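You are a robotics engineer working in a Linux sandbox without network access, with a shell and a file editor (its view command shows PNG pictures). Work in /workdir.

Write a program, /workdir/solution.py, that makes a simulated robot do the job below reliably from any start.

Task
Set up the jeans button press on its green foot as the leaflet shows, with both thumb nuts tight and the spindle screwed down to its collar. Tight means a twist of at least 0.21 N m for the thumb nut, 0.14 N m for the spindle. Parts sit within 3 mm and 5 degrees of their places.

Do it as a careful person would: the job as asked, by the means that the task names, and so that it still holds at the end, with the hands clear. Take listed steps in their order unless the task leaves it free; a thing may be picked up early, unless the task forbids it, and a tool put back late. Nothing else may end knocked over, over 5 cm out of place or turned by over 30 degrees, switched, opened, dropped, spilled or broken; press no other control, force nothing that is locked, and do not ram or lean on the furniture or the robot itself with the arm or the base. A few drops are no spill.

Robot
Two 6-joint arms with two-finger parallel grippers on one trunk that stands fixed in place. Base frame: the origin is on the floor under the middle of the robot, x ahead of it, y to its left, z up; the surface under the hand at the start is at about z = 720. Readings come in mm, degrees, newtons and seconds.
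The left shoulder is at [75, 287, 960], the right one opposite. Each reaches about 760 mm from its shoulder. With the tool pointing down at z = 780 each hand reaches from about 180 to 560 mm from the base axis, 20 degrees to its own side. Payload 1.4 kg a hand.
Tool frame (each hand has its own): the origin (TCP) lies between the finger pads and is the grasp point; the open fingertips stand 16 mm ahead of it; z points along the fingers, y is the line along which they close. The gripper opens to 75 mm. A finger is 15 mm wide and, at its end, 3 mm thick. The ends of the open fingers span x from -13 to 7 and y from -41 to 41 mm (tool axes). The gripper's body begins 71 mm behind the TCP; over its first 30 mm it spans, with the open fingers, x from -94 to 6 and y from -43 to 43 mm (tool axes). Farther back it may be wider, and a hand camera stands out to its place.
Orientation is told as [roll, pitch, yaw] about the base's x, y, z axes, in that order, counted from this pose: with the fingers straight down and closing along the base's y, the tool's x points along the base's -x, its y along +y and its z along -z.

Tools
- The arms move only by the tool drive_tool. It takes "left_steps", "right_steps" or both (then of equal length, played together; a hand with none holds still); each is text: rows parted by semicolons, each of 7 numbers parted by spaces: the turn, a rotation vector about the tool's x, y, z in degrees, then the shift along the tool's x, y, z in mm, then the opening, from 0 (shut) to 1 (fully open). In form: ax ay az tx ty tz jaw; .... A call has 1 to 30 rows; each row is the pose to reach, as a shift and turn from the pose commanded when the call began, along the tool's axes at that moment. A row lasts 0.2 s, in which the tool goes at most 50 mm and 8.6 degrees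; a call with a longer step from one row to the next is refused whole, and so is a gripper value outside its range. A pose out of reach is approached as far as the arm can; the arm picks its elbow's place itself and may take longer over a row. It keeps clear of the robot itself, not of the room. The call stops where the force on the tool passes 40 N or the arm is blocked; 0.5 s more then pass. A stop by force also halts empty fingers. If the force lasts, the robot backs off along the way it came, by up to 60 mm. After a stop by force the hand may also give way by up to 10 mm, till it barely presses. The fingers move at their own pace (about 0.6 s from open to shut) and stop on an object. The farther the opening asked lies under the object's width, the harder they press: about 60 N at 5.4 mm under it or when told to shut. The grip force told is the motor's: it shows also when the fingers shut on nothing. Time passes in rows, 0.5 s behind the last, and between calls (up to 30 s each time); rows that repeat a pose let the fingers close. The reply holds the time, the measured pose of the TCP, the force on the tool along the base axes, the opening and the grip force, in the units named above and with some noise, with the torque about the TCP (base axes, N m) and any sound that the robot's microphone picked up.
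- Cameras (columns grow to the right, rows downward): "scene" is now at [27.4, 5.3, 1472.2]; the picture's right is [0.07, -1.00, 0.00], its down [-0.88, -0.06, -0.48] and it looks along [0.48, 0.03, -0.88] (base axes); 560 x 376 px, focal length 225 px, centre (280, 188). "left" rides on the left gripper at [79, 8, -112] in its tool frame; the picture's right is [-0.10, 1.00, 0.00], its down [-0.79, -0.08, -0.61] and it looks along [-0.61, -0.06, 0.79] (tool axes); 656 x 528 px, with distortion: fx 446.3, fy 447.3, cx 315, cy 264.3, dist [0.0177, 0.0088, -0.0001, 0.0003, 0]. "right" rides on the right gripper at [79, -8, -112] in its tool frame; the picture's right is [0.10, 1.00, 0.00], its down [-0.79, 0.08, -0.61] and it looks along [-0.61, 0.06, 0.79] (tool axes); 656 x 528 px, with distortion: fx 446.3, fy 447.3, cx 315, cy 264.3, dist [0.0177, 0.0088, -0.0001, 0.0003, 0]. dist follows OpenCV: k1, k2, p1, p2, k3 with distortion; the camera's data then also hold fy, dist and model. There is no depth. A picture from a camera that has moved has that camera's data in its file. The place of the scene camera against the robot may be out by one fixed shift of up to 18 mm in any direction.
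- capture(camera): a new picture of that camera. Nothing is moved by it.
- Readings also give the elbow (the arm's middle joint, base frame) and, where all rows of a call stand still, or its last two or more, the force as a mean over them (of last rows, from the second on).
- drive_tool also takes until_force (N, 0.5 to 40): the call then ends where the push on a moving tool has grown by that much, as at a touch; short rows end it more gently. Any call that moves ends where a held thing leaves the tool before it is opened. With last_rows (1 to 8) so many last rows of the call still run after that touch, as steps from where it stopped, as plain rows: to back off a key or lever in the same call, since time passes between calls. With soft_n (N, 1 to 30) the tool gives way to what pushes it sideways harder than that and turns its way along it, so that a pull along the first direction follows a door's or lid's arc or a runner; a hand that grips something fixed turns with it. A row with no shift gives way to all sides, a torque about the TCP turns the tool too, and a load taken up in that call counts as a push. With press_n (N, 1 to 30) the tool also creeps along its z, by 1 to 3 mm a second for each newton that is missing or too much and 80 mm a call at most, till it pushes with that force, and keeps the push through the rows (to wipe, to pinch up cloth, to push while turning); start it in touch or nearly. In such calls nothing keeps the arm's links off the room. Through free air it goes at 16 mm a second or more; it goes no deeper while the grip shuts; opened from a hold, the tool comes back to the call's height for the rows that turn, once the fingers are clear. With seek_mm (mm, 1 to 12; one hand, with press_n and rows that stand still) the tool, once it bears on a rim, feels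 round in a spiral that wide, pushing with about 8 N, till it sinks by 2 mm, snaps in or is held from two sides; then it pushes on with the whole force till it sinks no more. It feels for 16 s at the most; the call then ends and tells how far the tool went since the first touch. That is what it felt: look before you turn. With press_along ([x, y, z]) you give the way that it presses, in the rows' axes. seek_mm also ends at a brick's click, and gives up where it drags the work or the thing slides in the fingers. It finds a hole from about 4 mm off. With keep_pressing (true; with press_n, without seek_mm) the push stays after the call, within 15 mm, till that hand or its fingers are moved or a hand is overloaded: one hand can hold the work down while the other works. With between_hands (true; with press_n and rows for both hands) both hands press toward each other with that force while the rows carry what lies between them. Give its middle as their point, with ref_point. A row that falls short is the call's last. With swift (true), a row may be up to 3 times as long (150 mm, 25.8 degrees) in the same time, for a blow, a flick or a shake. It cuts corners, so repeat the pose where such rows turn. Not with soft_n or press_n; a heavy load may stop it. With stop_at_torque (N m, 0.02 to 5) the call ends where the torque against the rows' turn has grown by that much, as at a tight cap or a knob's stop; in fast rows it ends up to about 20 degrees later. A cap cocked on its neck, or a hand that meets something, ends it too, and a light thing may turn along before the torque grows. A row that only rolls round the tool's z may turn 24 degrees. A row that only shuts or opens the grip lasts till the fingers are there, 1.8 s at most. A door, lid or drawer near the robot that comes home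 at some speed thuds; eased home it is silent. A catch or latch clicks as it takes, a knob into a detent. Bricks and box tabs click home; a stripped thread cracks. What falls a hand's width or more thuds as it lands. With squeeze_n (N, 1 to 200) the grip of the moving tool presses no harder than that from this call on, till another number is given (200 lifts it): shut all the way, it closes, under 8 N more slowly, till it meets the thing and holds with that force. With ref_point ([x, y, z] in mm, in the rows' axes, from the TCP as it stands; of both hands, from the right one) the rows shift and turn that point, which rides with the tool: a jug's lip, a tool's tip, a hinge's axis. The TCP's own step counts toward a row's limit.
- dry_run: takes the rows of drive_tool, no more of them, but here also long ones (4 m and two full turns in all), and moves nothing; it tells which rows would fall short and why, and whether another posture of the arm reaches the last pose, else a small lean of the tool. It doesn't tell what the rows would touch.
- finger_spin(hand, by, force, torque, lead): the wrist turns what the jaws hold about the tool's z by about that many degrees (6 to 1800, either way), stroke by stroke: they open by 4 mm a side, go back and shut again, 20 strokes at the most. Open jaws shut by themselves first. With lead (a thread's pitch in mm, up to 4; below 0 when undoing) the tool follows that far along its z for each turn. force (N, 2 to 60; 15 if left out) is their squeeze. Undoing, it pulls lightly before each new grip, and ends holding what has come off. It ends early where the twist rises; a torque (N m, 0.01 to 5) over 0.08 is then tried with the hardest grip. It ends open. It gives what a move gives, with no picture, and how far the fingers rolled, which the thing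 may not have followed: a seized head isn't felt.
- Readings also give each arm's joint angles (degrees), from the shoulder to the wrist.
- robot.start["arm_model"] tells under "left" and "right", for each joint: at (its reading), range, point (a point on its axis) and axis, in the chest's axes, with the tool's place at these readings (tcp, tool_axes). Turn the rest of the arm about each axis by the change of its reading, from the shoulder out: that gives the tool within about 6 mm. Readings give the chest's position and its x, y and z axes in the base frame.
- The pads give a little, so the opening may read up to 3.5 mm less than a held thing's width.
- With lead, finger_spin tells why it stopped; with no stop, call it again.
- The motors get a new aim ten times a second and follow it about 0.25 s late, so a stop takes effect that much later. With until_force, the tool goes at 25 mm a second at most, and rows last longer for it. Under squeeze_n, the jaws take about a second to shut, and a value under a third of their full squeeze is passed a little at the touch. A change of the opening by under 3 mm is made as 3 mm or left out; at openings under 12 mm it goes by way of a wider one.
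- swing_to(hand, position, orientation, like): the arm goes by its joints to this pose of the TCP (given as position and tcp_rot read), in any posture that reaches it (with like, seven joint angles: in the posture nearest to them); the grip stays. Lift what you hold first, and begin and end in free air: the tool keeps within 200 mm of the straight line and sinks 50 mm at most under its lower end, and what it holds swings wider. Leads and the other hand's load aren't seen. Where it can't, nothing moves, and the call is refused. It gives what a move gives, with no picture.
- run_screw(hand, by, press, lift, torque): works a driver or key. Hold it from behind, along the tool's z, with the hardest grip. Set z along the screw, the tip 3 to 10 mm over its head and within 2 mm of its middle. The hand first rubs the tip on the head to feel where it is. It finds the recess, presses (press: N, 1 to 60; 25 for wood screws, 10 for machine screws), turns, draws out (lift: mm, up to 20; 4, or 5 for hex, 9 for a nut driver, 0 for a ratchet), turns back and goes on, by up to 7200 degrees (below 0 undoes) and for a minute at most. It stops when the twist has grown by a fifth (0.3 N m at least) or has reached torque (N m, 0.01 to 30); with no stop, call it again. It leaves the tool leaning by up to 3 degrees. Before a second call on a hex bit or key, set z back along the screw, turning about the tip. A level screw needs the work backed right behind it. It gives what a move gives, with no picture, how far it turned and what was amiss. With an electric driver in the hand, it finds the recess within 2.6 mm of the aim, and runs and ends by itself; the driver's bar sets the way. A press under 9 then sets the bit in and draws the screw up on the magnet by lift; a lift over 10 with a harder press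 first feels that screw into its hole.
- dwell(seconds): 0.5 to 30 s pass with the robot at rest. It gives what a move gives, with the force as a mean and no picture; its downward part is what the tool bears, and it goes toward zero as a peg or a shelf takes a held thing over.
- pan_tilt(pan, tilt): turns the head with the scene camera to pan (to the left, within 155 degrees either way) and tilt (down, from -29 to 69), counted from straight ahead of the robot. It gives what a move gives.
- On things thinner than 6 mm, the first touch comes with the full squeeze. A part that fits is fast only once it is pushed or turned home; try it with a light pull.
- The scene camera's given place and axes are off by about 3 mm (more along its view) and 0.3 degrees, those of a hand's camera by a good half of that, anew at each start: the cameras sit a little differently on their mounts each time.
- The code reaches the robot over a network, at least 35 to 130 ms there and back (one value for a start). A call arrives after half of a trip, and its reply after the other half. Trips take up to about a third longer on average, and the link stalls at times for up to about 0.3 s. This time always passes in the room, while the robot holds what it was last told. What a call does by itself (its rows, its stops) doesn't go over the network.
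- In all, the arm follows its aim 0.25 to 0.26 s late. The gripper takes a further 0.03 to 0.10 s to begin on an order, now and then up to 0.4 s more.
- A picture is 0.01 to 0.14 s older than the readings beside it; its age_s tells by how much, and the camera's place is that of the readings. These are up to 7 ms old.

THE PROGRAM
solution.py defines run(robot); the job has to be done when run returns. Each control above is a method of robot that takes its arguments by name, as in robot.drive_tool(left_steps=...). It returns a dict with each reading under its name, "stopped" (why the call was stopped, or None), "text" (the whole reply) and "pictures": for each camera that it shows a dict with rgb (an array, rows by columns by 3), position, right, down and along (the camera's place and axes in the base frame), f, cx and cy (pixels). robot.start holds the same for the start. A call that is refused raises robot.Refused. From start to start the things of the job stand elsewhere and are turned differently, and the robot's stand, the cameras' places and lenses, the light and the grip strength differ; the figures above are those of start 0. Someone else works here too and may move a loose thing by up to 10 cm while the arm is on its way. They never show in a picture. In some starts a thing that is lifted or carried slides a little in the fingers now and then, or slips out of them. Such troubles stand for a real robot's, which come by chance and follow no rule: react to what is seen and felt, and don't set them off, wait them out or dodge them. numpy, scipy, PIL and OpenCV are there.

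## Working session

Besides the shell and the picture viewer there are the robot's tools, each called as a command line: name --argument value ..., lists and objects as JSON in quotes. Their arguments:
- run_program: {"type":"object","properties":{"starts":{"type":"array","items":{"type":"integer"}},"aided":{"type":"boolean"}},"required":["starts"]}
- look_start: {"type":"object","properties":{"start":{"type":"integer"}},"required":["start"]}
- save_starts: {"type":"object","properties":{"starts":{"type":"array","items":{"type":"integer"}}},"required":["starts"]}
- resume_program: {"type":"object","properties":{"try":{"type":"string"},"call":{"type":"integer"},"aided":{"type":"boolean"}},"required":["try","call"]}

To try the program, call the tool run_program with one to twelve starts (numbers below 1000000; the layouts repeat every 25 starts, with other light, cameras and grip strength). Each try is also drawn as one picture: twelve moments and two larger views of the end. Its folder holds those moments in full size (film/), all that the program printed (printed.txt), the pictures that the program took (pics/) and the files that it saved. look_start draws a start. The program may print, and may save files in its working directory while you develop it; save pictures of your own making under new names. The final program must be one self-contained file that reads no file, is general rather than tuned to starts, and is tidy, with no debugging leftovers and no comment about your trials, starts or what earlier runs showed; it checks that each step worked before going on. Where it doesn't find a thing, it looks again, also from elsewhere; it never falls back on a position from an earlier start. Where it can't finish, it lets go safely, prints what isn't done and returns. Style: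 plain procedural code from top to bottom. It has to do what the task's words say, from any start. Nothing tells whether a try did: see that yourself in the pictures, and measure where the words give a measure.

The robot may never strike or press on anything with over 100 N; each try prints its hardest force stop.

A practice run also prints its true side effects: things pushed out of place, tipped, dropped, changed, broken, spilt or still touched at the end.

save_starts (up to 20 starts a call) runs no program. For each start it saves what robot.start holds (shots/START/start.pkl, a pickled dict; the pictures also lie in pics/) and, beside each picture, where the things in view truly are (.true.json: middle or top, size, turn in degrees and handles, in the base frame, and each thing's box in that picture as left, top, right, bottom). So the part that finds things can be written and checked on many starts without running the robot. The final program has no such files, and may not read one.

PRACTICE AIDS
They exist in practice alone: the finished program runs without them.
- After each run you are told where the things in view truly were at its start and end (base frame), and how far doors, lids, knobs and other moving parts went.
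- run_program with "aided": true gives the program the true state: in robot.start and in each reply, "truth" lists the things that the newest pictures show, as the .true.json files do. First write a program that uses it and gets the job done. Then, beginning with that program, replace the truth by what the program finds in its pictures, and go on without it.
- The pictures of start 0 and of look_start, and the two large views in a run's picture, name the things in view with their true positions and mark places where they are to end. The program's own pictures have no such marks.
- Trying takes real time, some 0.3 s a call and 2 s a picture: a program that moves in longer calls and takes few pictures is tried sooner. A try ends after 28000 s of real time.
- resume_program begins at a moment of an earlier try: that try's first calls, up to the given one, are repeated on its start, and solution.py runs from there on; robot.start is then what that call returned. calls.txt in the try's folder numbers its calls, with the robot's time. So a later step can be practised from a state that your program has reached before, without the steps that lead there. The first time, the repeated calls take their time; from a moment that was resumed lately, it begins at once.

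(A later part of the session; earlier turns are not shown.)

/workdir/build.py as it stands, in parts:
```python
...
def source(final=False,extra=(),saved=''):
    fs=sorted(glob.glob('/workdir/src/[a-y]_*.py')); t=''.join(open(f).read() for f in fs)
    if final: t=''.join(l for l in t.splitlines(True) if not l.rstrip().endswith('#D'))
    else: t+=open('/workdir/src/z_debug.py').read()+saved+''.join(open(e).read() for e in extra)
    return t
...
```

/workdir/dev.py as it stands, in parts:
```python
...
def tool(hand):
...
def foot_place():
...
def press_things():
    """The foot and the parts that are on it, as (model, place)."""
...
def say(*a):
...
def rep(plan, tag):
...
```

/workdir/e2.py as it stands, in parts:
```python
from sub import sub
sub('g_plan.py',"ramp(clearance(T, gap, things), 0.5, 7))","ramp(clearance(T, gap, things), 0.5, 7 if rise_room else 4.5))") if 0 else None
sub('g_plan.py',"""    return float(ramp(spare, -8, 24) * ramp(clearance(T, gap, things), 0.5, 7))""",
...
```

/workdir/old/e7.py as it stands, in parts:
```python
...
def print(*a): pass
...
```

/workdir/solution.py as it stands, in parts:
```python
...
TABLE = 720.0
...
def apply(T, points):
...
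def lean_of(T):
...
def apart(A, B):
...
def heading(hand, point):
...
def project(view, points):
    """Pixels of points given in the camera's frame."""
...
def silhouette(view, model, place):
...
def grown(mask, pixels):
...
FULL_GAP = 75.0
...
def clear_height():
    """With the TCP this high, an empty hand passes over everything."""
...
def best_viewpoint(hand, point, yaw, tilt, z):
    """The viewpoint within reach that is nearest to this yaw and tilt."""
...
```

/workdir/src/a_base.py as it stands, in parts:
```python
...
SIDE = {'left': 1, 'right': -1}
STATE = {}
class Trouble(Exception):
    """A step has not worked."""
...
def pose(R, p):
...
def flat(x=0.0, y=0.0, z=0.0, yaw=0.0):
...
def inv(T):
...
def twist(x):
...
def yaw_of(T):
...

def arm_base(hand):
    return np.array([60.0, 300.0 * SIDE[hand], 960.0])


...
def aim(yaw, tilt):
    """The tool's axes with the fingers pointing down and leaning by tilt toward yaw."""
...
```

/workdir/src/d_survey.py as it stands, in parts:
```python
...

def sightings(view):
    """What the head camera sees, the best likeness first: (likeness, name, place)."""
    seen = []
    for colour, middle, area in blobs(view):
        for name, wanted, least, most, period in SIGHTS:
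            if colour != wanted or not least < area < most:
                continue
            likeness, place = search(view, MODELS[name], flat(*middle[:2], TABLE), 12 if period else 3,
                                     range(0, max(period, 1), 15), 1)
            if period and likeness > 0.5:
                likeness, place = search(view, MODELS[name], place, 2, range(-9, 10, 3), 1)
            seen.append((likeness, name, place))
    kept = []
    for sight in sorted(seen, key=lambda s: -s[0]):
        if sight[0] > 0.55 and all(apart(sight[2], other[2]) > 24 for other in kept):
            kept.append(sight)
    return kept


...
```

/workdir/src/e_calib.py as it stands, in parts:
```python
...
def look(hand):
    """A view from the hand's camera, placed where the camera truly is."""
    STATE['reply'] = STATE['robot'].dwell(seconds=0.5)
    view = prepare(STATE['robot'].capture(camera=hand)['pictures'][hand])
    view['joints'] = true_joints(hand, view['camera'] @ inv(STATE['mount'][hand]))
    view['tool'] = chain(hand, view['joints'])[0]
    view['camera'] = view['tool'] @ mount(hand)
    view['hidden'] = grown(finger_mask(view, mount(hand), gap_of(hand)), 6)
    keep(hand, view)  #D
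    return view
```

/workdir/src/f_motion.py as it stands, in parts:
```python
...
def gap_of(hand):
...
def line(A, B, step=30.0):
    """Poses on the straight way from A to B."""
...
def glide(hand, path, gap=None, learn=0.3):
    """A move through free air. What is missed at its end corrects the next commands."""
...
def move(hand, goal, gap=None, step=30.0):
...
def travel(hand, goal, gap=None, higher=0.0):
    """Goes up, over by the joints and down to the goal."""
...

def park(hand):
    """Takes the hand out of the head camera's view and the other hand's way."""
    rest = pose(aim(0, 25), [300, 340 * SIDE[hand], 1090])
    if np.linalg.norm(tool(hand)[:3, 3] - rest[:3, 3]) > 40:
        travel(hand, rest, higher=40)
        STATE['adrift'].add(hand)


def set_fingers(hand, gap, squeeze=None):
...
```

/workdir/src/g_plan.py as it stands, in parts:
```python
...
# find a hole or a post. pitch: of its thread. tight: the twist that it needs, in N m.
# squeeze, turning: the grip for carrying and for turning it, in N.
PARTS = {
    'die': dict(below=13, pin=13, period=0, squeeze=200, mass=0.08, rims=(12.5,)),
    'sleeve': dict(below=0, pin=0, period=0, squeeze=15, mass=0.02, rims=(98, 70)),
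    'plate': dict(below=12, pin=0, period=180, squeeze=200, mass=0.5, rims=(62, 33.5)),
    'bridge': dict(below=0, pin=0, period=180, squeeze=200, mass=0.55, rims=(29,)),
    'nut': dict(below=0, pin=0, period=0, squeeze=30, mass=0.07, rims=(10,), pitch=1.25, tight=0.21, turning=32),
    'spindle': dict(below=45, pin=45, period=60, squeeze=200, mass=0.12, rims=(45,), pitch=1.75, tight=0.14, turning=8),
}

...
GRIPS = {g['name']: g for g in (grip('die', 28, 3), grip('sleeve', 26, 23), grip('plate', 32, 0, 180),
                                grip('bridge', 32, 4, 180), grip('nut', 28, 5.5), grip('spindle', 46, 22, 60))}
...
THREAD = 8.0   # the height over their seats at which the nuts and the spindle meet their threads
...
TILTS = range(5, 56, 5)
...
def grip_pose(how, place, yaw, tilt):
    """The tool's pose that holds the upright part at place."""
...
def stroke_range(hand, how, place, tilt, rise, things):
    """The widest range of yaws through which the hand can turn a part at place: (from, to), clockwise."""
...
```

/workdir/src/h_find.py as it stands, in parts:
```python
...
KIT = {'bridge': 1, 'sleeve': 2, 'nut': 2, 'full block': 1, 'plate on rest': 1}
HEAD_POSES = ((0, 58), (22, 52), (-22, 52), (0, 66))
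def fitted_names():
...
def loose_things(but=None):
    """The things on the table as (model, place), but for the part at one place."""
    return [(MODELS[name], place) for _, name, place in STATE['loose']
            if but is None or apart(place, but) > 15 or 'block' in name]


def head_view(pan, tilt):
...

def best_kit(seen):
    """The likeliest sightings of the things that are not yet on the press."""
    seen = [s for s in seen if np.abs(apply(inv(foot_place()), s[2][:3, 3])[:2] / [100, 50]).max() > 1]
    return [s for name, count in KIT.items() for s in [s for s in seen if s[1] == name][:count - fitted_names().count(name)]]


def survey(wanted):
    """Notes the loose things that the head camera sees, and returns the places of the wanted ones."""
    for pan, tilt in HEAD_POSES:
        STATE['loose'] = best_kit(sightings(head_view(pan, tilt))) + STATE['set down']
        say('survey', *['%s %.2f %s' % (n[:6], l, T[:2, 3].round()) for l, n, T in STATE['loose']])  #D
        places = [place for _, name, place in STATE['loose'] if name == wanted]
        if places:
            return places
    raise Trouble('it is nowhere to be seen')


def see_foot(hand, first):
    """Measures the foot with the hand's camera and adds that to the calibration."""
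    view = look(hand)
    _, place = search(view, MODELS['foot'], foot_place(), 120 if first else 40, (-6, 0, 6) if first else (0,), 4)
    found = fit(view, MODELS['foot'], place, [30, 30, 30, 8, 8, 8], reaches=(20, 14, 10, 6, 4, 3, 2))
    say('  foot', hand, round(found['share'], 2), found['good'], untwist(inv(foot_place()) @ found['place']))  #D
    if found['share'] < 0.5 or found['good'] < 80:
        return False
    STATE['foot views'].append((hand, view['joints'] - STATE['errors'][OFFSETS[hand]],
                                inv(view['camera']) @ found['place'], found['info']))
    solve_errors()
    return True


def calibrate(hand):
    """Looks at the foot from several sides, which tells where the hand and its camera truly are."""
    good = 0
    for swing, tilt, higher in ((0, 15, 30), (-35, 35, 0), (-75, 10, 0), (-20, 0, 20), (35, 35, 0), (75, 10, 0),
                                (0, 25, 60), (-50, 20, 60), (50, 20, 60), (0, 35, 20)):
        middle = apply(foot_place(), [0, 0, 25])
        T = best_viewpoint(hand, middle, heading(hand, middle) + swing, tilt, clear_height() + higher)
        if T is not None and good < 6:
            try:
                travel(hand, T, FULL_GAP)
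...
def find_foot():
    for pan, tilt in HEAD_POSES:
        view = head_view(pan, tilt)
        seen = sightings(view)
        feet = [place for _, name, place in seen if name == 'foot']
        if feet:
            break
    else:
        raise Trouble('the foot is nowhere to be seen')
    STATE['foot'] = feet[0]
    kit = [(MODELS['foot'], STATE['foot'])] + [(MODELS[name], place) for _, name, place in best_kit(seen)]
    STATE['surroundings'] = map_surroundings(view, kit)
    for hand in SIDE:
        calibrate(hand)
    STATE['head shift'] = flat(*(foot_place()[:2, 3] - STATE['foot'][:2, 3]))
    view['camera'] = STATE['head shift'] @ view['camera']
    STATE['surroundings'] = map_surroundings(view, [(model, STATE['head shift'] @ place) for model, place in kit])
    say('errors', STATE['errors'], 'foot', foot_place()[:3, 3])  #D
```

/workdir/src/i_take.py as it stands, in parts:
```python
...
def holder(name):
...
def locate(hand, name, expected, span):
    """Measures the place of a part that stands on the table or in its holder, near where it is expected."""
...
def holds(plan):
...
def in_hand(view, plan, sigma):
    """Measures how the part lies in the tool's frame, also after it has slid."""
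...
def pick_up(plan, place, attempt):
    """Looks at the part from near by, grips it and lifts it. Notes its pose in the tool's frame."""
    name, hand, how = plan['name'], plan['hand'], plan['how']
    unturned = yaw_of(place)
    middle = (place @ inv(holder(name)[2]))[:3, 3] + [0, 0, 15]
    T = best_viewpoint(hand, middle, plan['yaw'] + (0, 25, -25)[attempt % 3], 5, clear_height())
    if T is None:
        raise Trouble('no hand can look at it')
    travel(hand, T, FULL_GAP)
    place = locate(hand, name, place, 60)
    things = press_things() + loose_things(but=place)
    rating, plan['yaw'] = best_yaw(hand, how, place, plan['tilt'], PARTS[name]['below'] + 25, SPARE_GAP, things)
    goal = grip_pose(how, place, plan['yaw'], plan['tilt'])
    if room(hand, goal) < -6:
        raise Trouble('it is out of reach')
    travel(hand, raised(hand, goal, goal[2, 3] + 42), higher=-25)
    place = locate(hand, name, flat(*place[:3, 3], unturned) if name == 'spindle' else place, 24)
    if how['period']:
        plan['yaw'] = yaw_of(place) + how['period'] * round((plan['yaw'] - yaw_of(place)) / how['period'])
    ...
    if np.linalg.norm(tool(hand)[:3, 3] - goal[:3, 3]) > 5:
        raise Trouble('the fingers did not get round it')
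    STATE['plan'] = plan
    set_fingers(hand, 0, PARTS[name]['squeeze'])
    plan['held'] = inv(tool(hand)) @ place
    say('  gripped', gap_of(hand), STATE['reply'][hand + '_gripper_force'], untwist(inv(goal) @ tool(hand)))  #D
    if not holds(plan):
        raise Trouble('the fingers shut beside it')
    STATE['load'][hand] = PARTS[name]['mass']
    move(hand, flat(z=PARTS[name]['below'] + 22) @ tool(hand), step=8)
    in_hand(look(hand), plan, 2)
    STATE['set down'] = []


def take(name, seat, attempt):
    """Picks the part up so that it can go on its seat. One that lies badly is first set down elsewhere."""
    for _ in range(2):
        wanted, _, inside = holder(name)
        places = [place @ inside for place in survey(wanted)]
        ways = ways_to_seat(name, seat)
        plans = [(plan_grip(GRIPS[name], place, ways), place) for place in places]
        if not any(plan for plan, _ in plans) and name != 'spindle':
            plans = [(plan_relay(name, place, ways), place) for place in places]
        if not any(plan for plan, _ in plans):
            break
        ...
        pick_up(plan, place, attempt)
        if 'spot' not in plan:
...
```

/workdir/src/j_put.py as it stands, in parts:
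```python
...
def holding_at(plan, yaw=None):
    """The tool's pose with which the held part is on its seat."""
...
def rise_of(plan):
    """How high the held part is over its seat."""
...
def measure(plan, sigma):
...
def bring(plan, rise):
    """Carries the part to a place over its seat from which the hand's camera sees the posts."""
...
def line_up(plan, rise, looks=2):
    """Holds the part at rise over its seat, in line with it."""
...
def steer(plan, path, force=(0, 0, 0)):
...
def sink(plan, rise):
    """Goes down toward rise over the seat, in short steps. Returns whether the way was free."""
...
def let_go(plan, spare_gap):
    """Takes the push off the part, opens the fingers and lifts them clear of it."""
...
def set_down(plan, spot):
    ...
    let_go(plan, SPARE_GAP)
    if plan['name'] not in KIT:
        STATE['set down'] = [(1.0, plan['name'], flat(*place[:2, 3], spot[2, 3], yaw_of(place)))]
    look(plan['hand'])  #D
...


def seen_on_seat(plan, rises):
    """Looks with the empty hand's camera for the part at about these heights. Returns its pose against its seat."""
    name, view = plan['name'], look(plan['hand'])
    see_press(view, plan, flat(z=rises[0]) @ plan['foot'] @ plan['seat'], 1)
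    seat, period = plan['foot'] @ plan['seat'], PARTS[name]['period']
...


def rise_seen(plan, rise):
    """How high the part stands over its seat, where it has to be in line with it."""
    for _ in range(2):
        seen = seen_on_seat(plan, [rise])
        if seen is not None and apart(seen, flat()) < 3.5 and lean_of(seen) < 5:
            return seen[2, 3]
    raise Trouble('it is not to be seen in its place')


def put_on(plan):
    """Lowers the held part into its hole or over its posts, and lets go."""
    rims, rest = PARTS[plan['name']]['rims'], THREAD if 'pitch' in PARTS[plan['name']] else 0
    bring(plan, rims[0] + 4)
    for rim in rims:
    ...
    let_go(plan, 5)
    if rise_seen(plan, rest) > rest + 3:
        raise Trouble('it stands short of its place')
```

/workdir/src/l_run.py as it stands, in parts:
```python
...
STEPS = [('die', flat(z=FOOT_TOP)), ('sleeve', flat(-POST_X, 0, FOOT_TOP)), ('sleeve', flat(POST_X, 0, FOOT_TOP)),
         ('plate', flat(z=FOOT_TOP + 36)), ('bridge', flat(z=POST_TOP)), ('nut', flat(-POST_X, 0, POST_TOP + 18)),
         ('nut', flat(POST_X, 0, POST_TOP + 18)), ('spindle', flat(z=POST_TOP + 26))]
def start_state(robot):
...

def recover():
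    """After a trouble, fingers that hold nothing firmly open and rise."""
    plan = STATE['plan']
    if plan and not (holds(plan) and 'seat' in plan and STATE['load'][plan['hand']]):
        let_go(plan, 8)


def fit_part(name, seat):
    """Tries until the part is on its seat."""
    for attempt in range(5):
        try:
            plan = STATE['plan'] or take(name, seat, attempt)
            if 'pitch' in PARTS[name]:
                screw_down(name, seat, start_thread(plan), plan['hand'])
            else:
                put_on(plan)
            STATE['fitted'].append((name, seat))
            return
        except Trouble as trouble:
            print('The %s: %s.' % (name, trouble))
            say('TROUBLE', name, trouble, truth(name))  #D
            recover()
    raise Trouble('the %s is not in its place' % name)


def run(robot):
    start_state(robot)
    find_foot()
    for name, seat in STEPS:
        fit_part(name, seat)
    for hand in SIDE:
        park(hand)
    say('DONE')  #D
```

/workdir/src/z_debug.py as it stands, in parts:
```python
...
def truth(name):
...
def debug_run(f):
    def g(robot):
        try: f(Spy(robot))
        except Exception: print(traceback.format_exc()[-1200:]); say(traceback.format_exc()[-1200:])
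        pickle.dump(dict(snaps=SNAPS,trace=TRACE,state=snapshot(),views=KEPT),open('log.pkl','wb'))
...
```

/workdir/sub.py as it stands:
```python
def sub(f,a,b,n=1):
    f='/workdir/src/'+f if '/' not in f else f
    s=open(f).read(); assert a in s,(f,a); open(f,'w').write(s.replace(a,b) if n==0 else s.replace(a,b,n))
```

```bash
cd /workdir && grep -c SOUND runs/038_start0/debug.txt; sed -n '8,32p' runs/038_start0/debug.txt | cut -c1-170
cat > src/k_screw.py <<'E'


# ---------------------------------------------------------------- screwing

STROKE_GAP = 14.0
TWIST_MARGIN = 0.1   # N m, for the joints' friction in the reading


def arc(plan, start, end, rise, pitch=0.0):
    """Tool poses that turn about the thread's axis from one yaw to another."""
    yaws = np.linspace(start, end, max(int(np.ceil(abs(end - start) / 7.5)), 1) + 1)[1:]
    return [flat(z=rise + pitch * (yaw - start) / 360) @ holding_at(plan, yaw) for yaw in yaws]


def turn_through(plan, start, end, rise, push=0.0):
    """Turns the held part clockwise along its thread. Returns the twist that the wrist reads at the end."""
    steer(plan, arc(plan, start, end, rise, PARTS[plan['name']]['pitch']), [0, 0, -push])
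    return STATE['reply'][plan['hand'] + '_torque'][2]


def start_nut(plan):
    """Sets the held nut on its stud and turns it till a light pull doesn't take it off."""
    hand, rim = plan['hand'], PARTS['nut']['rims'][0]
    first, last = stroke_range(hand, plan['how'], foot_place() @ plan['seat'], plan['tilt'], rim + 15, press_things())
    plan['seat_yaw'] = first
    bring(plan, rim + 4)
    for _ in range(6):
        line_up(plan, rim + 4)
        sink(plan, THREAD - 5)
        turn_through(plan, first, last, min(rise_of(plan), THREAD), push=4)
        rise = rise_of(plan)
        rep(plan, 'turned')  #D
        steer(plan, line(tool(hand), flat(z=8) @ tool(hand), 2))
        rep(plan, 'pulled')  #D
        measure(plan, 0.5)
        if rise_of(plan) < min(rise + 4.5, rim + 2):
            let_go(plan, STROKE_GAP)
            return
        move(hand, flat(z=rim + 12) @ holding_at(plan, last))
        glide(hand, arc(plan, last, first, rim + 12))
    raise Trouble('its thread does not take')


def plan_strokes(name, seat):
    """The hand and tilt that give the longest strokes."""
    how, options = GRIPS[name], []
    for hand in SIDE:
        for tilt in TILTS:
            first, last = stroke_range(hand, how, foot_place() @ seat, tilt, THREAD + 25, press_things())
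            span = (first - last) // how['period'] * how['period'] if how['period'] else first - last
            middle = (first + last) / 2
            rating = min(span, 200) - abs(tilt - 15) + 15 * (not parked(hand))
            options.append((rating, hand, tilt, middle + span / 2, middle - span / 2))
    _, hand, tilt, first, last = max(options)
    if first == last:
        raise Trouble('no hand can turn it')
    say('strokes', hand, tilt, first, last)  #D
    return dict(name=name, how=how, hand=hand, tilt=tilt, seat=seat, foot=foot_place(), seat_yaw=first,
                first=first, last=last, held=inv(grip_pose(how, flat(), 0, tilt)))


def next_hold(plan, rise):
    """Looks at the part on its thread. Returns its rise, and the yaw at which the fingers fit it for a stroke."""
    seen, period = seen_in_line(plan, rise), plan['how']['period']
    if not period:
        return seen[2, 3], plan['first']
    return seen[2, 3], plan['first'] + 6 - (plan['first'] + 6 - yaw_of(plan['foot'] @ plan['seat'] @ seen)) % period


def stroke(plan, start, rise, push, enough):
    """One stroke, in short steps near the seat. Returns the last twist, and whether it has held at enough."""
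    part, last = PARTS[plan['name']], plan['last']
    yaw, held = start, 0
    while yaw > last and held < 2:
        step = 4 if held else part['step'] if rise < 3 else 360
        level = max(rise - part['pitch'] * (start - yaw) / 360, 0)
        end = yaw - step if held else max(yaw - step, last)
        wrench = turn_through(plan, yaw, end, level, push)
        held = held + 1 if wrench > enough else 0
        yaw = end
        say('  twist', wrench, 'grip', STATE['reply'][plan['hand'] + '_gripper_force'], 'gap', gap_of(plan['hand']), 'rise', rise, rise_of(plan)) if wrench > 0.2 or yaw <= last else 0  #D
    return wrench, held == 2


def screw_down(name, seat, rise):
    """Turns a part that sits on its thread, stroke by stroke, until it is down and tight.

    The fingers' squeeze limits the twist, as they slip. It is raised until the wrist reads enough."""
    plan, part = plan_strokes(name, seat), PARTS[name]
    hand, first, last, gap = plan['hand'], plan['first'], plan['last'], plan['how']['width'] + STROKE_GAP
    park(other(hand))
    travel(hand, flat(z=rise + 25) @ holding_at(plan), gap)
    rise, start = next_hold(plan, rise)
    move(hand, flat(z=rise) @ holding_at(plan, start), step=8)
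    advance = part['pitch'] * (first - last) / 360
    squeeze, idle, unseen, spent, due = part['turning'], [0.1], 0, 0.0, rise
    while spent < due + 5 + 6 * advance:
        STATE['plan'] = plan
        set_fingers(hand, 0, squeeze)
        friction = min(np.median(idle), 0.2)
        wrench, tight = stroke(plan, start, rise, 3 * (rise > THREAD - 1.5), friction + part['tight'] + TWIST_MARGIN)
        if tight:
            let_go(plan, STROKE_GAP)
            if seen_in_line(plan, 0)[2, 3] > 2.5:
                raise Trouble('it is tight before it is down')
            return
        if rise > 3:
            idle.append(wrench)
        elif wrench > friction + 0.6 * part['tight'] or spent > due + 2.5:
            squeeze = min(1.25 * squeeze, 2.2 * part['turning'])
        set_fingers(hand, gap)
        STATE['plan'] = None
        rise, spent, unseen, start = max(rise - advance, 0), spent + advance, unseen + 1, first
        glide(hand, arc(plan, last, first, rise))
        if unseen > 2 or wrench > friction + 0.6 * part['tight']:
            (rise, start), unseen = next_hold(plan, rise), 0
            if start != first:
                glide(hand, arc(plan, first, start, rise))
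    raise Trouble('it turns without getting tight')
E
python3 - <<'E'
from sub import sub
sub('g_plan.py',"rims=(10,), pitch=1.25, tight=0.21, turning=32),","rims=(10,),\n                pitch=1.25, tight=0.21, turning=34, step=30),")
sub('g_plan.py',"rims=(45,), pitch=1.75, tight=0.14, turning=8),","rims=(45,),\n                    pitch=1.5, tight=0.14, turning=9, step=15),")
sub('g_plan.py',"# squeeze, turning: the grip for carrying and for turning it, in N.","# squeeze, turning: the grip for carrying and for turning it, in N. step: the turn between readings of the twist.")
sub('j_put.py','''def rise_seen(plan, rise):
    """How high the part stands over its seat, where it has to be in line with it."""''','''def seen_in_line(plan, rise):
    """The part's pose against its seat, where it has to stand in line with it."""''')
sub('j_put.py',"            return seen[2, 3]\n","            return seen\n")
sub('j_put.py',"if rise_seen(plan, rest) > rest + 3:","if seen_in_line(plan, rest)[2, 3] > rest + 3:")
sub('f_motion.py','''def park(hand):
    """Takes the hand out of the head camera's view and the other hand's way."""
    rest = pose(aim(0, 25), [300, 340 * SIDE[hand], 1090])
    if np.linalg.norm(tool(hand)[:3, 3] - rest[:3, 3]) > 40:
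        travel(hand, rest, higher=40)
''','''def rest_pose(hand):
    return pose(aim(0, 25), [300, 340 * SIDE[hand], 1090])


def parked(hand):
    return np.linalg.norm(tool(hand)[:3, 3] - rest_pose(hand)[:3, 3]) < 40


def park(hand):
    """Takes the hand out of the head camera's view and the other hand's way."""
    if not parked(hand):
        travel(hand, rest_pose(hand), higher=40)
''')
sub('a_base.py','''def arm_base(hand):''','''def other(hand):
    return 'right' if hand == 'left' else 'left'


def arm_base(hand):''')
E
```

```text
0
[427 542]   gripped 42.7 59.9 [ 0.7  0.7  1.3 -0.2 -0.1  0.1]
[430 546]   in hand spindle 0.84 152 [-0.9 -0.6 -0.1  0.9  0.3 -0.1] y 0.2
[433 550]   in hand spindle 0.83 152 [ 0.  -0.   0.  -0.1 -0.  -0.1] y 0.2
[433 550]   press 0.76 140 [ 0.4 -0.2 -0.7 -0.  -0.  -0.1]
[435 555]     down 1 [-0.5 -1.  -4. ] 0.28
[437 556]   in hand spindle 0.9 167 [ 0.2 -0.4  0.2 -0.9 -0.5  0. ] y 0.2
[437 556]   press 0.86 201 [-0.5 -0.2 -0.   0.  -0.1 -0.2]
[437 556]    lined [ 1.8  1.1  3.8  0.1 -0.1  0.2]
[438 558]     down 0 [-0.4 -0.4  0.5] 0.61
[440 559]   in hand spindle 0.89 164 [ 0.1 -0.1  0.1 -0.2 -0.2  0. ] y 0.2
[440 559]   press 0.84 196 [-0.1 -0.   0.2  0.   0.  -0. ]
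[440 559]    lined [ 1.1  0.5 -0.1  0.1  0.  -0.3]
[443 563]   blocked rise 44.28 xy [1.8 2. ] lag [-0.4  0.5  0.8 -1.1  0.5 -0.3] T 0.09 F 3.3 gap 42.7 60.2
[443 563]   ways [ 7.  10.  10.  10.  10.  10.   7.1  3.8]
[445 566]     down 1 [ 0.7 -0.   2.8] 0.47
[447 567]   in hand spindle 0.86 159 [-0.  -0.  -0.  -0.   0.   0.1] y 0.2
[447 567]   press 0.8 187 [-0.4 -0.1 -0.2  0.  -0.  -0.1]
[447 567]    lined [-0.2 -0.2 -2.5 -0.  -0.1  0.2]
[448 569]     down 0 [ 0.1 -0.6  0.8] 0.21
[449 572]    slide rise 43.83 xy [-3.3  1.4] lag [ 0.   1.2  1.1 -0.3 -0.   0.3] T -0.03 F 7.1 gap 42.7 60.1
[450 574]    slide rise 34.73 xy [-9.1  6.7] lag [ 0.7  0.6  0.7 -0.1  1.8 -0.7] T 0.01 F 0.8 gap 42.7 59.6
[451 576]    slide rise 31.83 xy [-7.2  5.3] lag [ 0.3 -1.   0.3  0.5  2.8 -0.2] T -0.12 F 1.1 gap 42.7 59.9
[452 578]    slide rise 28.82 xy [-1.9  0. ] lag [-0.1 -1.2  0.6  0.6  1.6  0.2] T -0.03 F 0.8 gap 42.7 59.7
[456 583]   sunk rise 10.26 xy [-0.2 -1.2] lag [ 0.   0.7  0.5 -1.6 -0.4  0.4] T -0.13 F 0.9 gap 42.7 60.1
[459 587]   in hand spindle 0.77 144 [ 0.1 -0.2  0.1 -0.2  0.   0.1] y 0.2
```

```bash
cd /workdir && python3 - <<'E'
from sub import sub
# sightings for any camera
sub('d_survey.py','''def sightings(view):
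    """What the head camera sees, the best likeness first: (likeness, name, place)."""''','''def sightings(view, shrink=1):
    """What a view shows of the kit, the best likeness first: (likeness, name, place)."""''')
sub('d_survey.py',"""TABLE), 12 if period else 3,
                                     range(0, max(period, 1), 15), 1)""","""TABLE), (12 if period else 3) * shrink,
                                     range(0, max(period, 1), 15), shrink)""")
sub('d_survey.py',"place, 2, range(-9, 10, 3), 1)","place, 2 * shrink, range(-9, 10, 3), shrink)")
s=open('src/h_find.py').read()
i=s.index('def best_kit('); j=s.index('def see_foot(')
s=s[:i]+'''def best_kit(seen):
    """The likeliest sightings of the things that are not yet on the press."""
    seen = [s for s in sorted(seen, key=lambda s: -s[0]) if np.abs(apply(inv(foot_place()), s[2][:3, 3])[:2] / [100, 50]).max() > 1]
    return [s for name, count in KIT.items() for s in [s for s in seen if s[1] == name][:count - fitted_names().count(name)]]


def note(view, shrink):
    """Notes the loose things in a view. Those out of its sight, as behind the press, stay as they were noted."""
    press = np.max([silhouette(view, model, place) for model, place in press_things()], axis=0)
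    unseen = grown(press, 2 * shrink) | view['hidden']

    def in_sight(place):
        point = apply(inv(view['camera']) @ place, [(0, 0, 10)])
        column, row = project(view, point)[0].round().astype(int)
        return point[0, 2] > 0 and 8 < row < press.shape[0] - 8 and 8 < column < press.shape[1] - 8 and not unseen[row, column]

    seen = [s for s in sightings(view, shrink) if in_sight(s[2])]
    kept = [s for s in STATE['loose'] if not in_sight(s[2]) and all(apart(s[2], new[2]) > 24 for new in seen)]
    STATE['loose'] = best_kit(seen + [(0.9 * likeness, name, place) for likeness, name, place in kept])
    say('survey', *['%s %.2f %s' % (n[:6], l, T[:2, 3].round()) for l, n, T in STATE['loose']])  #D


def forget(place):
    STATE['loose'] = [s for s in STATE['loose'] if apart(s[2], place) > 24]


def look_at(point, z):
    """A view of a point from the hand that is nearer to it, or None."""
    for hand in sorted(SIDE, key=lambda hand: np.linalg.norm(point - arm_base(hand))):
        T = best_viewpoint(hand, point, heading(hand, point), 10, z)
        if T is not None:
            park(other(hand))
            travel(hand, T, FULL_GAP)
            return look(hand)
    return None


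def views():
    """Views of the table with how far to shrink them: from the head, then from the hands, first behind the press."""
    for pan, tilt in HEAD_POSES:
        yield head_view(pan, tilt), 1
    x, y = foot_place()[:2, 3]
    for point in [(x + 110, y + 60), (x + 110, y - 60)] + [(x, y) for y in (300, 0, -300) for x in (300, 540)]:
        view = look_at(np.array([*point, TABLE]), TABLE + 260)
        if view:
            yield view, 4


def survey(wanted):
    """Looks round until the wanted thing shows. Returns the places of such things."""
    for view, shrink in views():
        note(view, shrink)
        places = [place for _, name, place in STATE['loose'] if name == wanted]
        if places:
            return places
    raise Trouble('it is nowhere to be seen')


'''+s[j:]
s=s.replace("for _, name, place in STATE['loose']\n            if but is None","for _, name, place in STATE['loose'] + STATE['astray']\n            if but is None")
s=s.replace("""    say('errors',""","""    note(view, 1)
    say('errors',""")
open('src/h_find.py','w').write(s)
for f in ('i_take.py','j_put.py','l_run.py','z_debug.py'): sub(f,"'set down'","'astray'",0)
sub('e_calib.py',"    view['hidden'] = grown(finger_mask","    view['hand'], view['hidden'] = hand, grown(finger_mask")
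sub('i_take.py',"""        places = [place @ inside for place in survey(wanted)]
""","""        places = [place for _, _, place in STATE['astray']] or [place @ inside for place in survey(wanted)]
""")
sub('i_take.py',"""    travel(hand, T, FULL_GAP)
    place = locate(hand, name, place, 60)
""","""    park(other(hand))
    travel(hand, T, FULL_GAP)
    try:
        place = locate(hand, name, place, 60)
    except Trouble:
        forget(place @ inv(holder(name)[2]))
        raise
""")
sub('i_take.py',"""    STATE['load'][hand] = PARTS[name]['mass']
""","""    STATE['load'][hand], STATE['astray'] = PARTS[name]['mass'], []
    if name in KIT:
        forget(place)
""")
sub('i_take.py',"""    in_hand(look(hand), plan, 2)
    STATE['astray'] = []
""","""    in_hand(look(hand), plan, 2)
""")
sub('j_put.py',"""    if plan['name'] not in KIT:
        STATE['astray'] = [""","""    STATE['astray'] = [""")
sub('j_put.py','''def seen_on_seat(plan, rises):
    """Looks with the empty hand's camera for the part at about these heights. Returns its pose against its seat."""
    name, view = plan['name'], look(plan['hand'])
''','''def seen_on_seat(view, plan, rises):
    """Looks in the view for the part at about these heights over its seat. Returns its pose against the seat, or None."""
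    name = plan['name']
''')
sub('j_put.py',"seen_on_seat(plan, [rise])","seen_on_seat(look(plan['hand']), plan, [rise])")
s=open('src/l_run.py').read()
i=s.index('def recover(')
s=s[:i]+'''def recover():
    """After a trouble, fingers that hold nothing firmly open and rise."""
    plan = STATE['plan']
    if plan and not (holds(plan) and 'seat' in plan and STATE['load'][plan['hand']]):
        let_go(plan, 8)


def rise_on_press(name, seat):
    """How high the part stands over its seat, or None if it isn't there. One that sits badly is noted as astray."""
    plan = dict(name=name, seat=seat, foot=foot_place())
    view = look_at(apply(foot_place() @ seat, [0, 0, 15]), max(clear_height(), TABLE + seat[2, 3] + 100))
    rises = np.r_[np.arange(0, PARTS[name]['rims'][-1] - 4, 8), PARTS[name]['rims']]
    seen = seen_on_seat(view, plan, rises) if view else None
    if seen is None:
        return None
    if apart(seen, flat()) < 3 and lean_of(seen) < 5 and seen[2, 3] < resting(name) + 2.5:
        return seen[2, 3]
    STATE['astray'] = [(1.0, name, foot_place() @ seat @ seen)]
    return None


def fit_part(name, seat):
    """Tries until the part is on its seat."""
    for attempt in range(8):
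        try:
            recover()
            rise = rise_on_press(name, seat) if attempt and not STATE['plan'] else None
            if rise is None:
                plan = STATE['plan'] or take(name, seat, attempt)
                (start_nut if name == 'nut' else put_on)(plan)
            if 'pitch' in PARTS[name]:
                screw_down(name, seat, THREAD - 1 if rise is None else rise)
            STATE['fitted'].append((name, seat))
            say('FITTED', name, attempt)  #D
            return
        except Trouble as trouble:
            print('The %s: %s.' % (name, str(trouble).split(' (the readings')[0].split(';')[0]))
            say('TROUBLE', name, trouble, truth(name))  #D
    raise Trouble('the %s is not in its place' % name)


def run(robot):
    start_state(robot)
    find_foot()
    for name, seat in STEPS:
        fit_part(name, seat)
    for hand in SIDE:
        park(hand)
    head_view(0, 58)  #D
    print('DONE')  #D
'''
open('src/l_run.py','w').write(s)
sub('j_put.py',"""def put_on(plan):""",'''def resting(name):
    """How high the part comes to rest over its seat before it is turned."""
    return THREAD if 'pitch' in PARTS[name] else 0.0


def put_on(plan):''')
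sub('j_put.py',"THREAD if 'pitch' in PARTS[plan['name']] else 0\n    bring","resting(plan['name'])\n    bring")
sub('z_debug.py',"print(traceback.format_exc()[-1200:]);","print(traceback.format_exc()[-160:]);")
E
python3 build.py && python3 -m pyflakes solution.py 2>/dev/null | head; sed -n '/^def pick_up/,/^def take/p' src/i_take.py; python3 t_plan2.py 0 3 5 2>&1 | tail -30
```

```text
1803 lines
def pick_up(plan, place, attempt):
    """Looks at the part from near by, grips it and lifts it. Notes its pose in the tool's frame."""
    name, hand, how = plan['name'], plan['hand'], plan['how']
    unturned = yaw_of(place)
    middle = (place @ inv(holder(name)[2]))[:3, 3] + [0, 0, 15]
    T = best_viewpoint(hand, middle, plan['yaw'] + (0, 25, -25)[attempt % 3], 5, clear_height())
    if T is None:
        raise Trouble('no hand can look at it')
    park(other(hand))
    travel(hand, T, FULL_GAP)
    try:
        place = locate(hand, name, place, 60)
    except Trouble:
        forget(place @ inv(holder(name)[2]))
        raise
    things = press_things() + loose_things(but=place)
    rating, plan['yaw'] = best_yaw(hand, how, place, plan['tilt'], PARTS[name]['below'] + 25, SPARE_GAP, things)
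    goal = grip_pose(how, place, plan['yaw'], plan['tilt'])
    if room(hand, goal) < -6:
        raise Trouble('it is out of reach')
    travel(hand, raised(hand, goal, goal[2, 3] + 42), higher=-25)
    place = locate(hand, name, flat(*place[:3, 3], unturned) if name == 'spindle' else place, 24)
    if how['period']:
        plan['yaw'] = yaw_of(place) + how['period'] * round((plan['yaw'] - yaw_of(place)) / how['period'])
    goal = grip_pose(how, place, plan['yaw'], plan['tilt'])
    move(hand, flat(z=22) @ goal, how['width'] + SPARE_GAP)
    come_down(hand, goal, PAD_MIDDLE, 1.2)
    if np.linalg.norm(tool(hand)[:3, 3] - goal[:3, 3]) > 5:
        raise Trouble('the fingers did not get round it')
    STATE['plan'] = plan
    set_fingers(hand, 0, PARTS[name]['squeeze'])
    plan['held'] = inv(tool(hand)) @ place
    say('  gripped', gap_of(hand), STATE['reply'][hand + '_gripper_force'], untwist(inv(goal) @ tool(hand)))  #D
    if not holds(plan):
        raise Trouble('the fingers shut beside it')
    STATE['load'][hand], STATE['astray'] = PARTS[name]['mass'], []
    if name in KIT:
        forget(place)
    move(hand, flat(z=PARTS[name]['below'] + 22) @ tool(hand), step=8)
    in_hand(look(hand), plan, 2)


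def take(name, seat, attempt):
Traceback (most recent call last):
  File "/workdir/t_plan2.py", line 11, in <module>
    seen_as,_,inside=holder(name); c=[x for x in STATE['loose'] if x[1]==seen_as]
                     ~~~~~~^^^^^^
  File "/workdir/dev.py", line 1197, in holder
    return HOLDERS[name] if name in HOLDERS and not STATE['astray'] else (name, name, flat())
                                                    ~~~~~^^^^^^^^^^
KeyError: 'astray'
```

```bash
cd /workdir && python3 - <<'E'
from sub import sub
sub('h_find.py',"""    STATE['loose'] = [s for s in STATE['loose'] if apart(s[2], place) > 24]
""","""    for kind in ('loose', 'astray'):
        STATE[kind] = [s for s in STATE[kind] if apart(s[2], place) > 24]
""")
sub('i_take.py',"""    STATE['load'][hand], STATE['astray'] = PARTS[name]['mass'], []
    if name in KIT:
        forget(place)
""","""    STATE['load'][hand] = PARTS[name]['mass']
    if holder(name)[0] == name:
        forget(place)
""")
E
sed -i "s/'set down'/'astray'/g" t_plan*.py; python3 build.py; cat t_plan2.py; cat t_plan.py | head -30; time python3 t_plan2.py 0 3 5 14 20 2>&1 | tail -30
```

```text
1804 lines
from t_plan import *
import time
_r=pickle.load(open('shots/0/start.pkl','rb')); STATE['reply']=_r; STATE['mount']={h:inv(read_pose(h))@camera_pose(_r['pictures'][h]) for h in SIDE}; STATE['astray']=[]
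for s in map(int,sys.argv[1:]) if len(sys.argv)>1 else range(25):
    STATE.update(errors=np.zeros(28),clouds={},fitted=[],foot=foot_of(s),surroundings=[np.full(MAP_SIZE,500.)]*2,taken=set())
    th,g=layout(s); d,sp=g('cup die')[0],g('spindle')[0]; way=(sp[:3,3]-d[:3,3])/85
    B=flat(*(d[:3,3]+45*way),np.degrees(np.arctan2(way[1],way[0])))
    STATE['loose']=[(1,'bridge',T) for T in g('bridge')]+[(1,'sleeve',T) for T in g('spring sleeve')]+[(1,'nut',T) for T in g('thumb nut')]+[(1,'full block',B)]+[(1,'plate on rest',T) for T in g('punch plate')]
    out='%2d'%s
    for name,seat,_ in STEPS:
        seen_as,_,inside=holder(name); c=[x for x in STATE['loose'] if x[1]==seen_as]
        if not c: continue
        ways=ways_to_seat(name,seat)
        ps=[(plan_grip(GRIPS[name],x[2]@inside,ways),x) for x in c]
        if not any(p for p,_ in ps): ps=[(plan_relay(name,x[2]@inside,ways),x) for x in c]
        p,x=max(ps,key=lambda p:(p[0] or {'ease':0})['ease'])
        out+=' %s:%s'%(name[:3],'%s%d/%.2f'%(p['hand'][0],p['tilt'],p['ease']) if p else 'NONE')
        if p and name=='die': out+='(%d)'%wrap(p['seat_yaw']-yaw_of(foot_place()),180)
        if p and 'spot' in p: out+='[%d,%d,%d>%s]'%(p['how']['width'],p['how']['shift'],p['how']['roll'],p['spot'][:2,3].round())
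        if p and best_viewpoint(p['hand'],apply(x[2],[0,0,15]),p['yaw'],5,890) is None: out+='NOVIEW'
        if name!='die': STATE['loose']=[y for y in STATE['loose'] if y is not x]
        STATE['fitted'].append((name,seat))
    print(out,flush=True)
from dev import *
import sys,glob,json
def layout(s):
    th=[t for f in glob.glob(f'shots/{s}/pics/*.true.json') for t in json.load(open(f))['things']]
    if s<12: th+=pickle.load(open(f'runs/006_start{s}/log.pkl','rb'))[1][2]['truth']
    th=list({(t['name'],tuple(np.round(np.array(t['centre'])/8))):t for t in th}.values())
    g=lambda n:[flat(*t['centre'][:2],TABLE,t['yaw']) for t in th if t['name']==n]
    return th,g
FEET={}
def foot_of(s):
    if s in (5,23): return flat(474,-55,TABLE,45)
    if s in (14,24): return flat(474,-126,TABLE,45)
    r=pickle.load(open(f'shots/{s}/start.pkl','rb')); V=prepare(r['pictures']['scene'])
    c=[(search(V,MODELS['foot'],flat(x,y,TABLE,90),6,(0,),1)[0],x,y) for x in (417,466,515) for y in (50,100,150)]
    _,x,y=max(c); return flat(x,y,TABLE,90)
STEPS=[('die',flat(z=FOOT_TOP),18),('sleeve',flat(-POST_X,0,FOOT_TOP),103),('sleeve',flat(POST_X,0,FOOT_TOP),103),('plate',flat(z=58),67),('bridge',flat(z=92),33),('nut',flat(-POST_X,0,110),15),('nut',flat(POST_X,0,110),15),('spindle',flat(z=118),50)]
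def setup(s):
    STATE.update(errors=np.zeros(28),clouds={},fitted=[],foot=foot_of(s),surroundings=[np.full(MAP_SIZE,500.)]*2)
    th,g=layout(s)
    B=(g('die block')+[flat(-900,0,0)])[0]; sp=g('spindle')
    if sp and apply(inv(B),sp[0][:3,3])[0]<0: B=B@flat(yaw=180)
    STATE['loose']=[(1,'bridge',T) for T in g('bridge')]+[(1,'sleeve',T) for T in g('spring sleeve')]+[(1,'nut',T) for T in g('thumb nut')]+[(1,'full block',B)]+[(1,'plate on rest',T) for T in g('plate rest')]
if __name__=='__main__':
  for s in range(25):
    setup(s); out='%2d %s '%(s,STATE['foot'][:2,3].round())
    for name,seat,rise in STEPS:
        seen_as,inside=holder(name)
        c=[x for x in STATE['loose'] if x[1]==seen_as or 'block' in x[1] and 'block' in seen_as]
        ps=[(plan_grip(name,x[2]@inside,foot_place()@seat,rise),x) for x in c]
        ps=sorted(ps,key=lambda p:-(p[0] or {'ease':0})['ease'])
 0 die:l20/0.49(-90) sle:l30/0.87 sle:l30/0.87 pla:l15/0.78 bri:l15/0.86 nut:r15/0.97 nut:l35/0.80 spi:r25/0.89
 3 die:r30/0.43(-90) sle:l30/0.87 sle:l40/0.78 pla:l35/0.58 bri:l35/0.68 nut:l40/0.72 nut:l35/0.75 spi:r35/0.79
 5 die:r20/0.46(-90) sle:l30/0.87 sle:l30/0.86 pla:l30/0.78[35,0,-24>[370. 140.]] bri:r35/0.83[28,0,0>[370. 140.]] nut:r15/0.98 nut:r30/0.81 spi:r25/0.86
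14 die:r20/0.46(-90) sle:l40/0.79 sle:r40/0.75 pla:l25/0.79[35,0,-24>[370. 120.]] bri:r35/0.77 nut:r15/0.98 nut:r15/0.91 spi:r20/0.91
20 die:r45/0.42(-90) sle:l30/0.87 sle:l25/0.85 pla:l20/0.87[35,0,24>[350.  20.]] bri:l35/0.70 nut:r40/0.73 nut:l15/0.89 spi:r45/0.72
real	0m16.404s
user	0m16.360s
sys	0m0.068s
```

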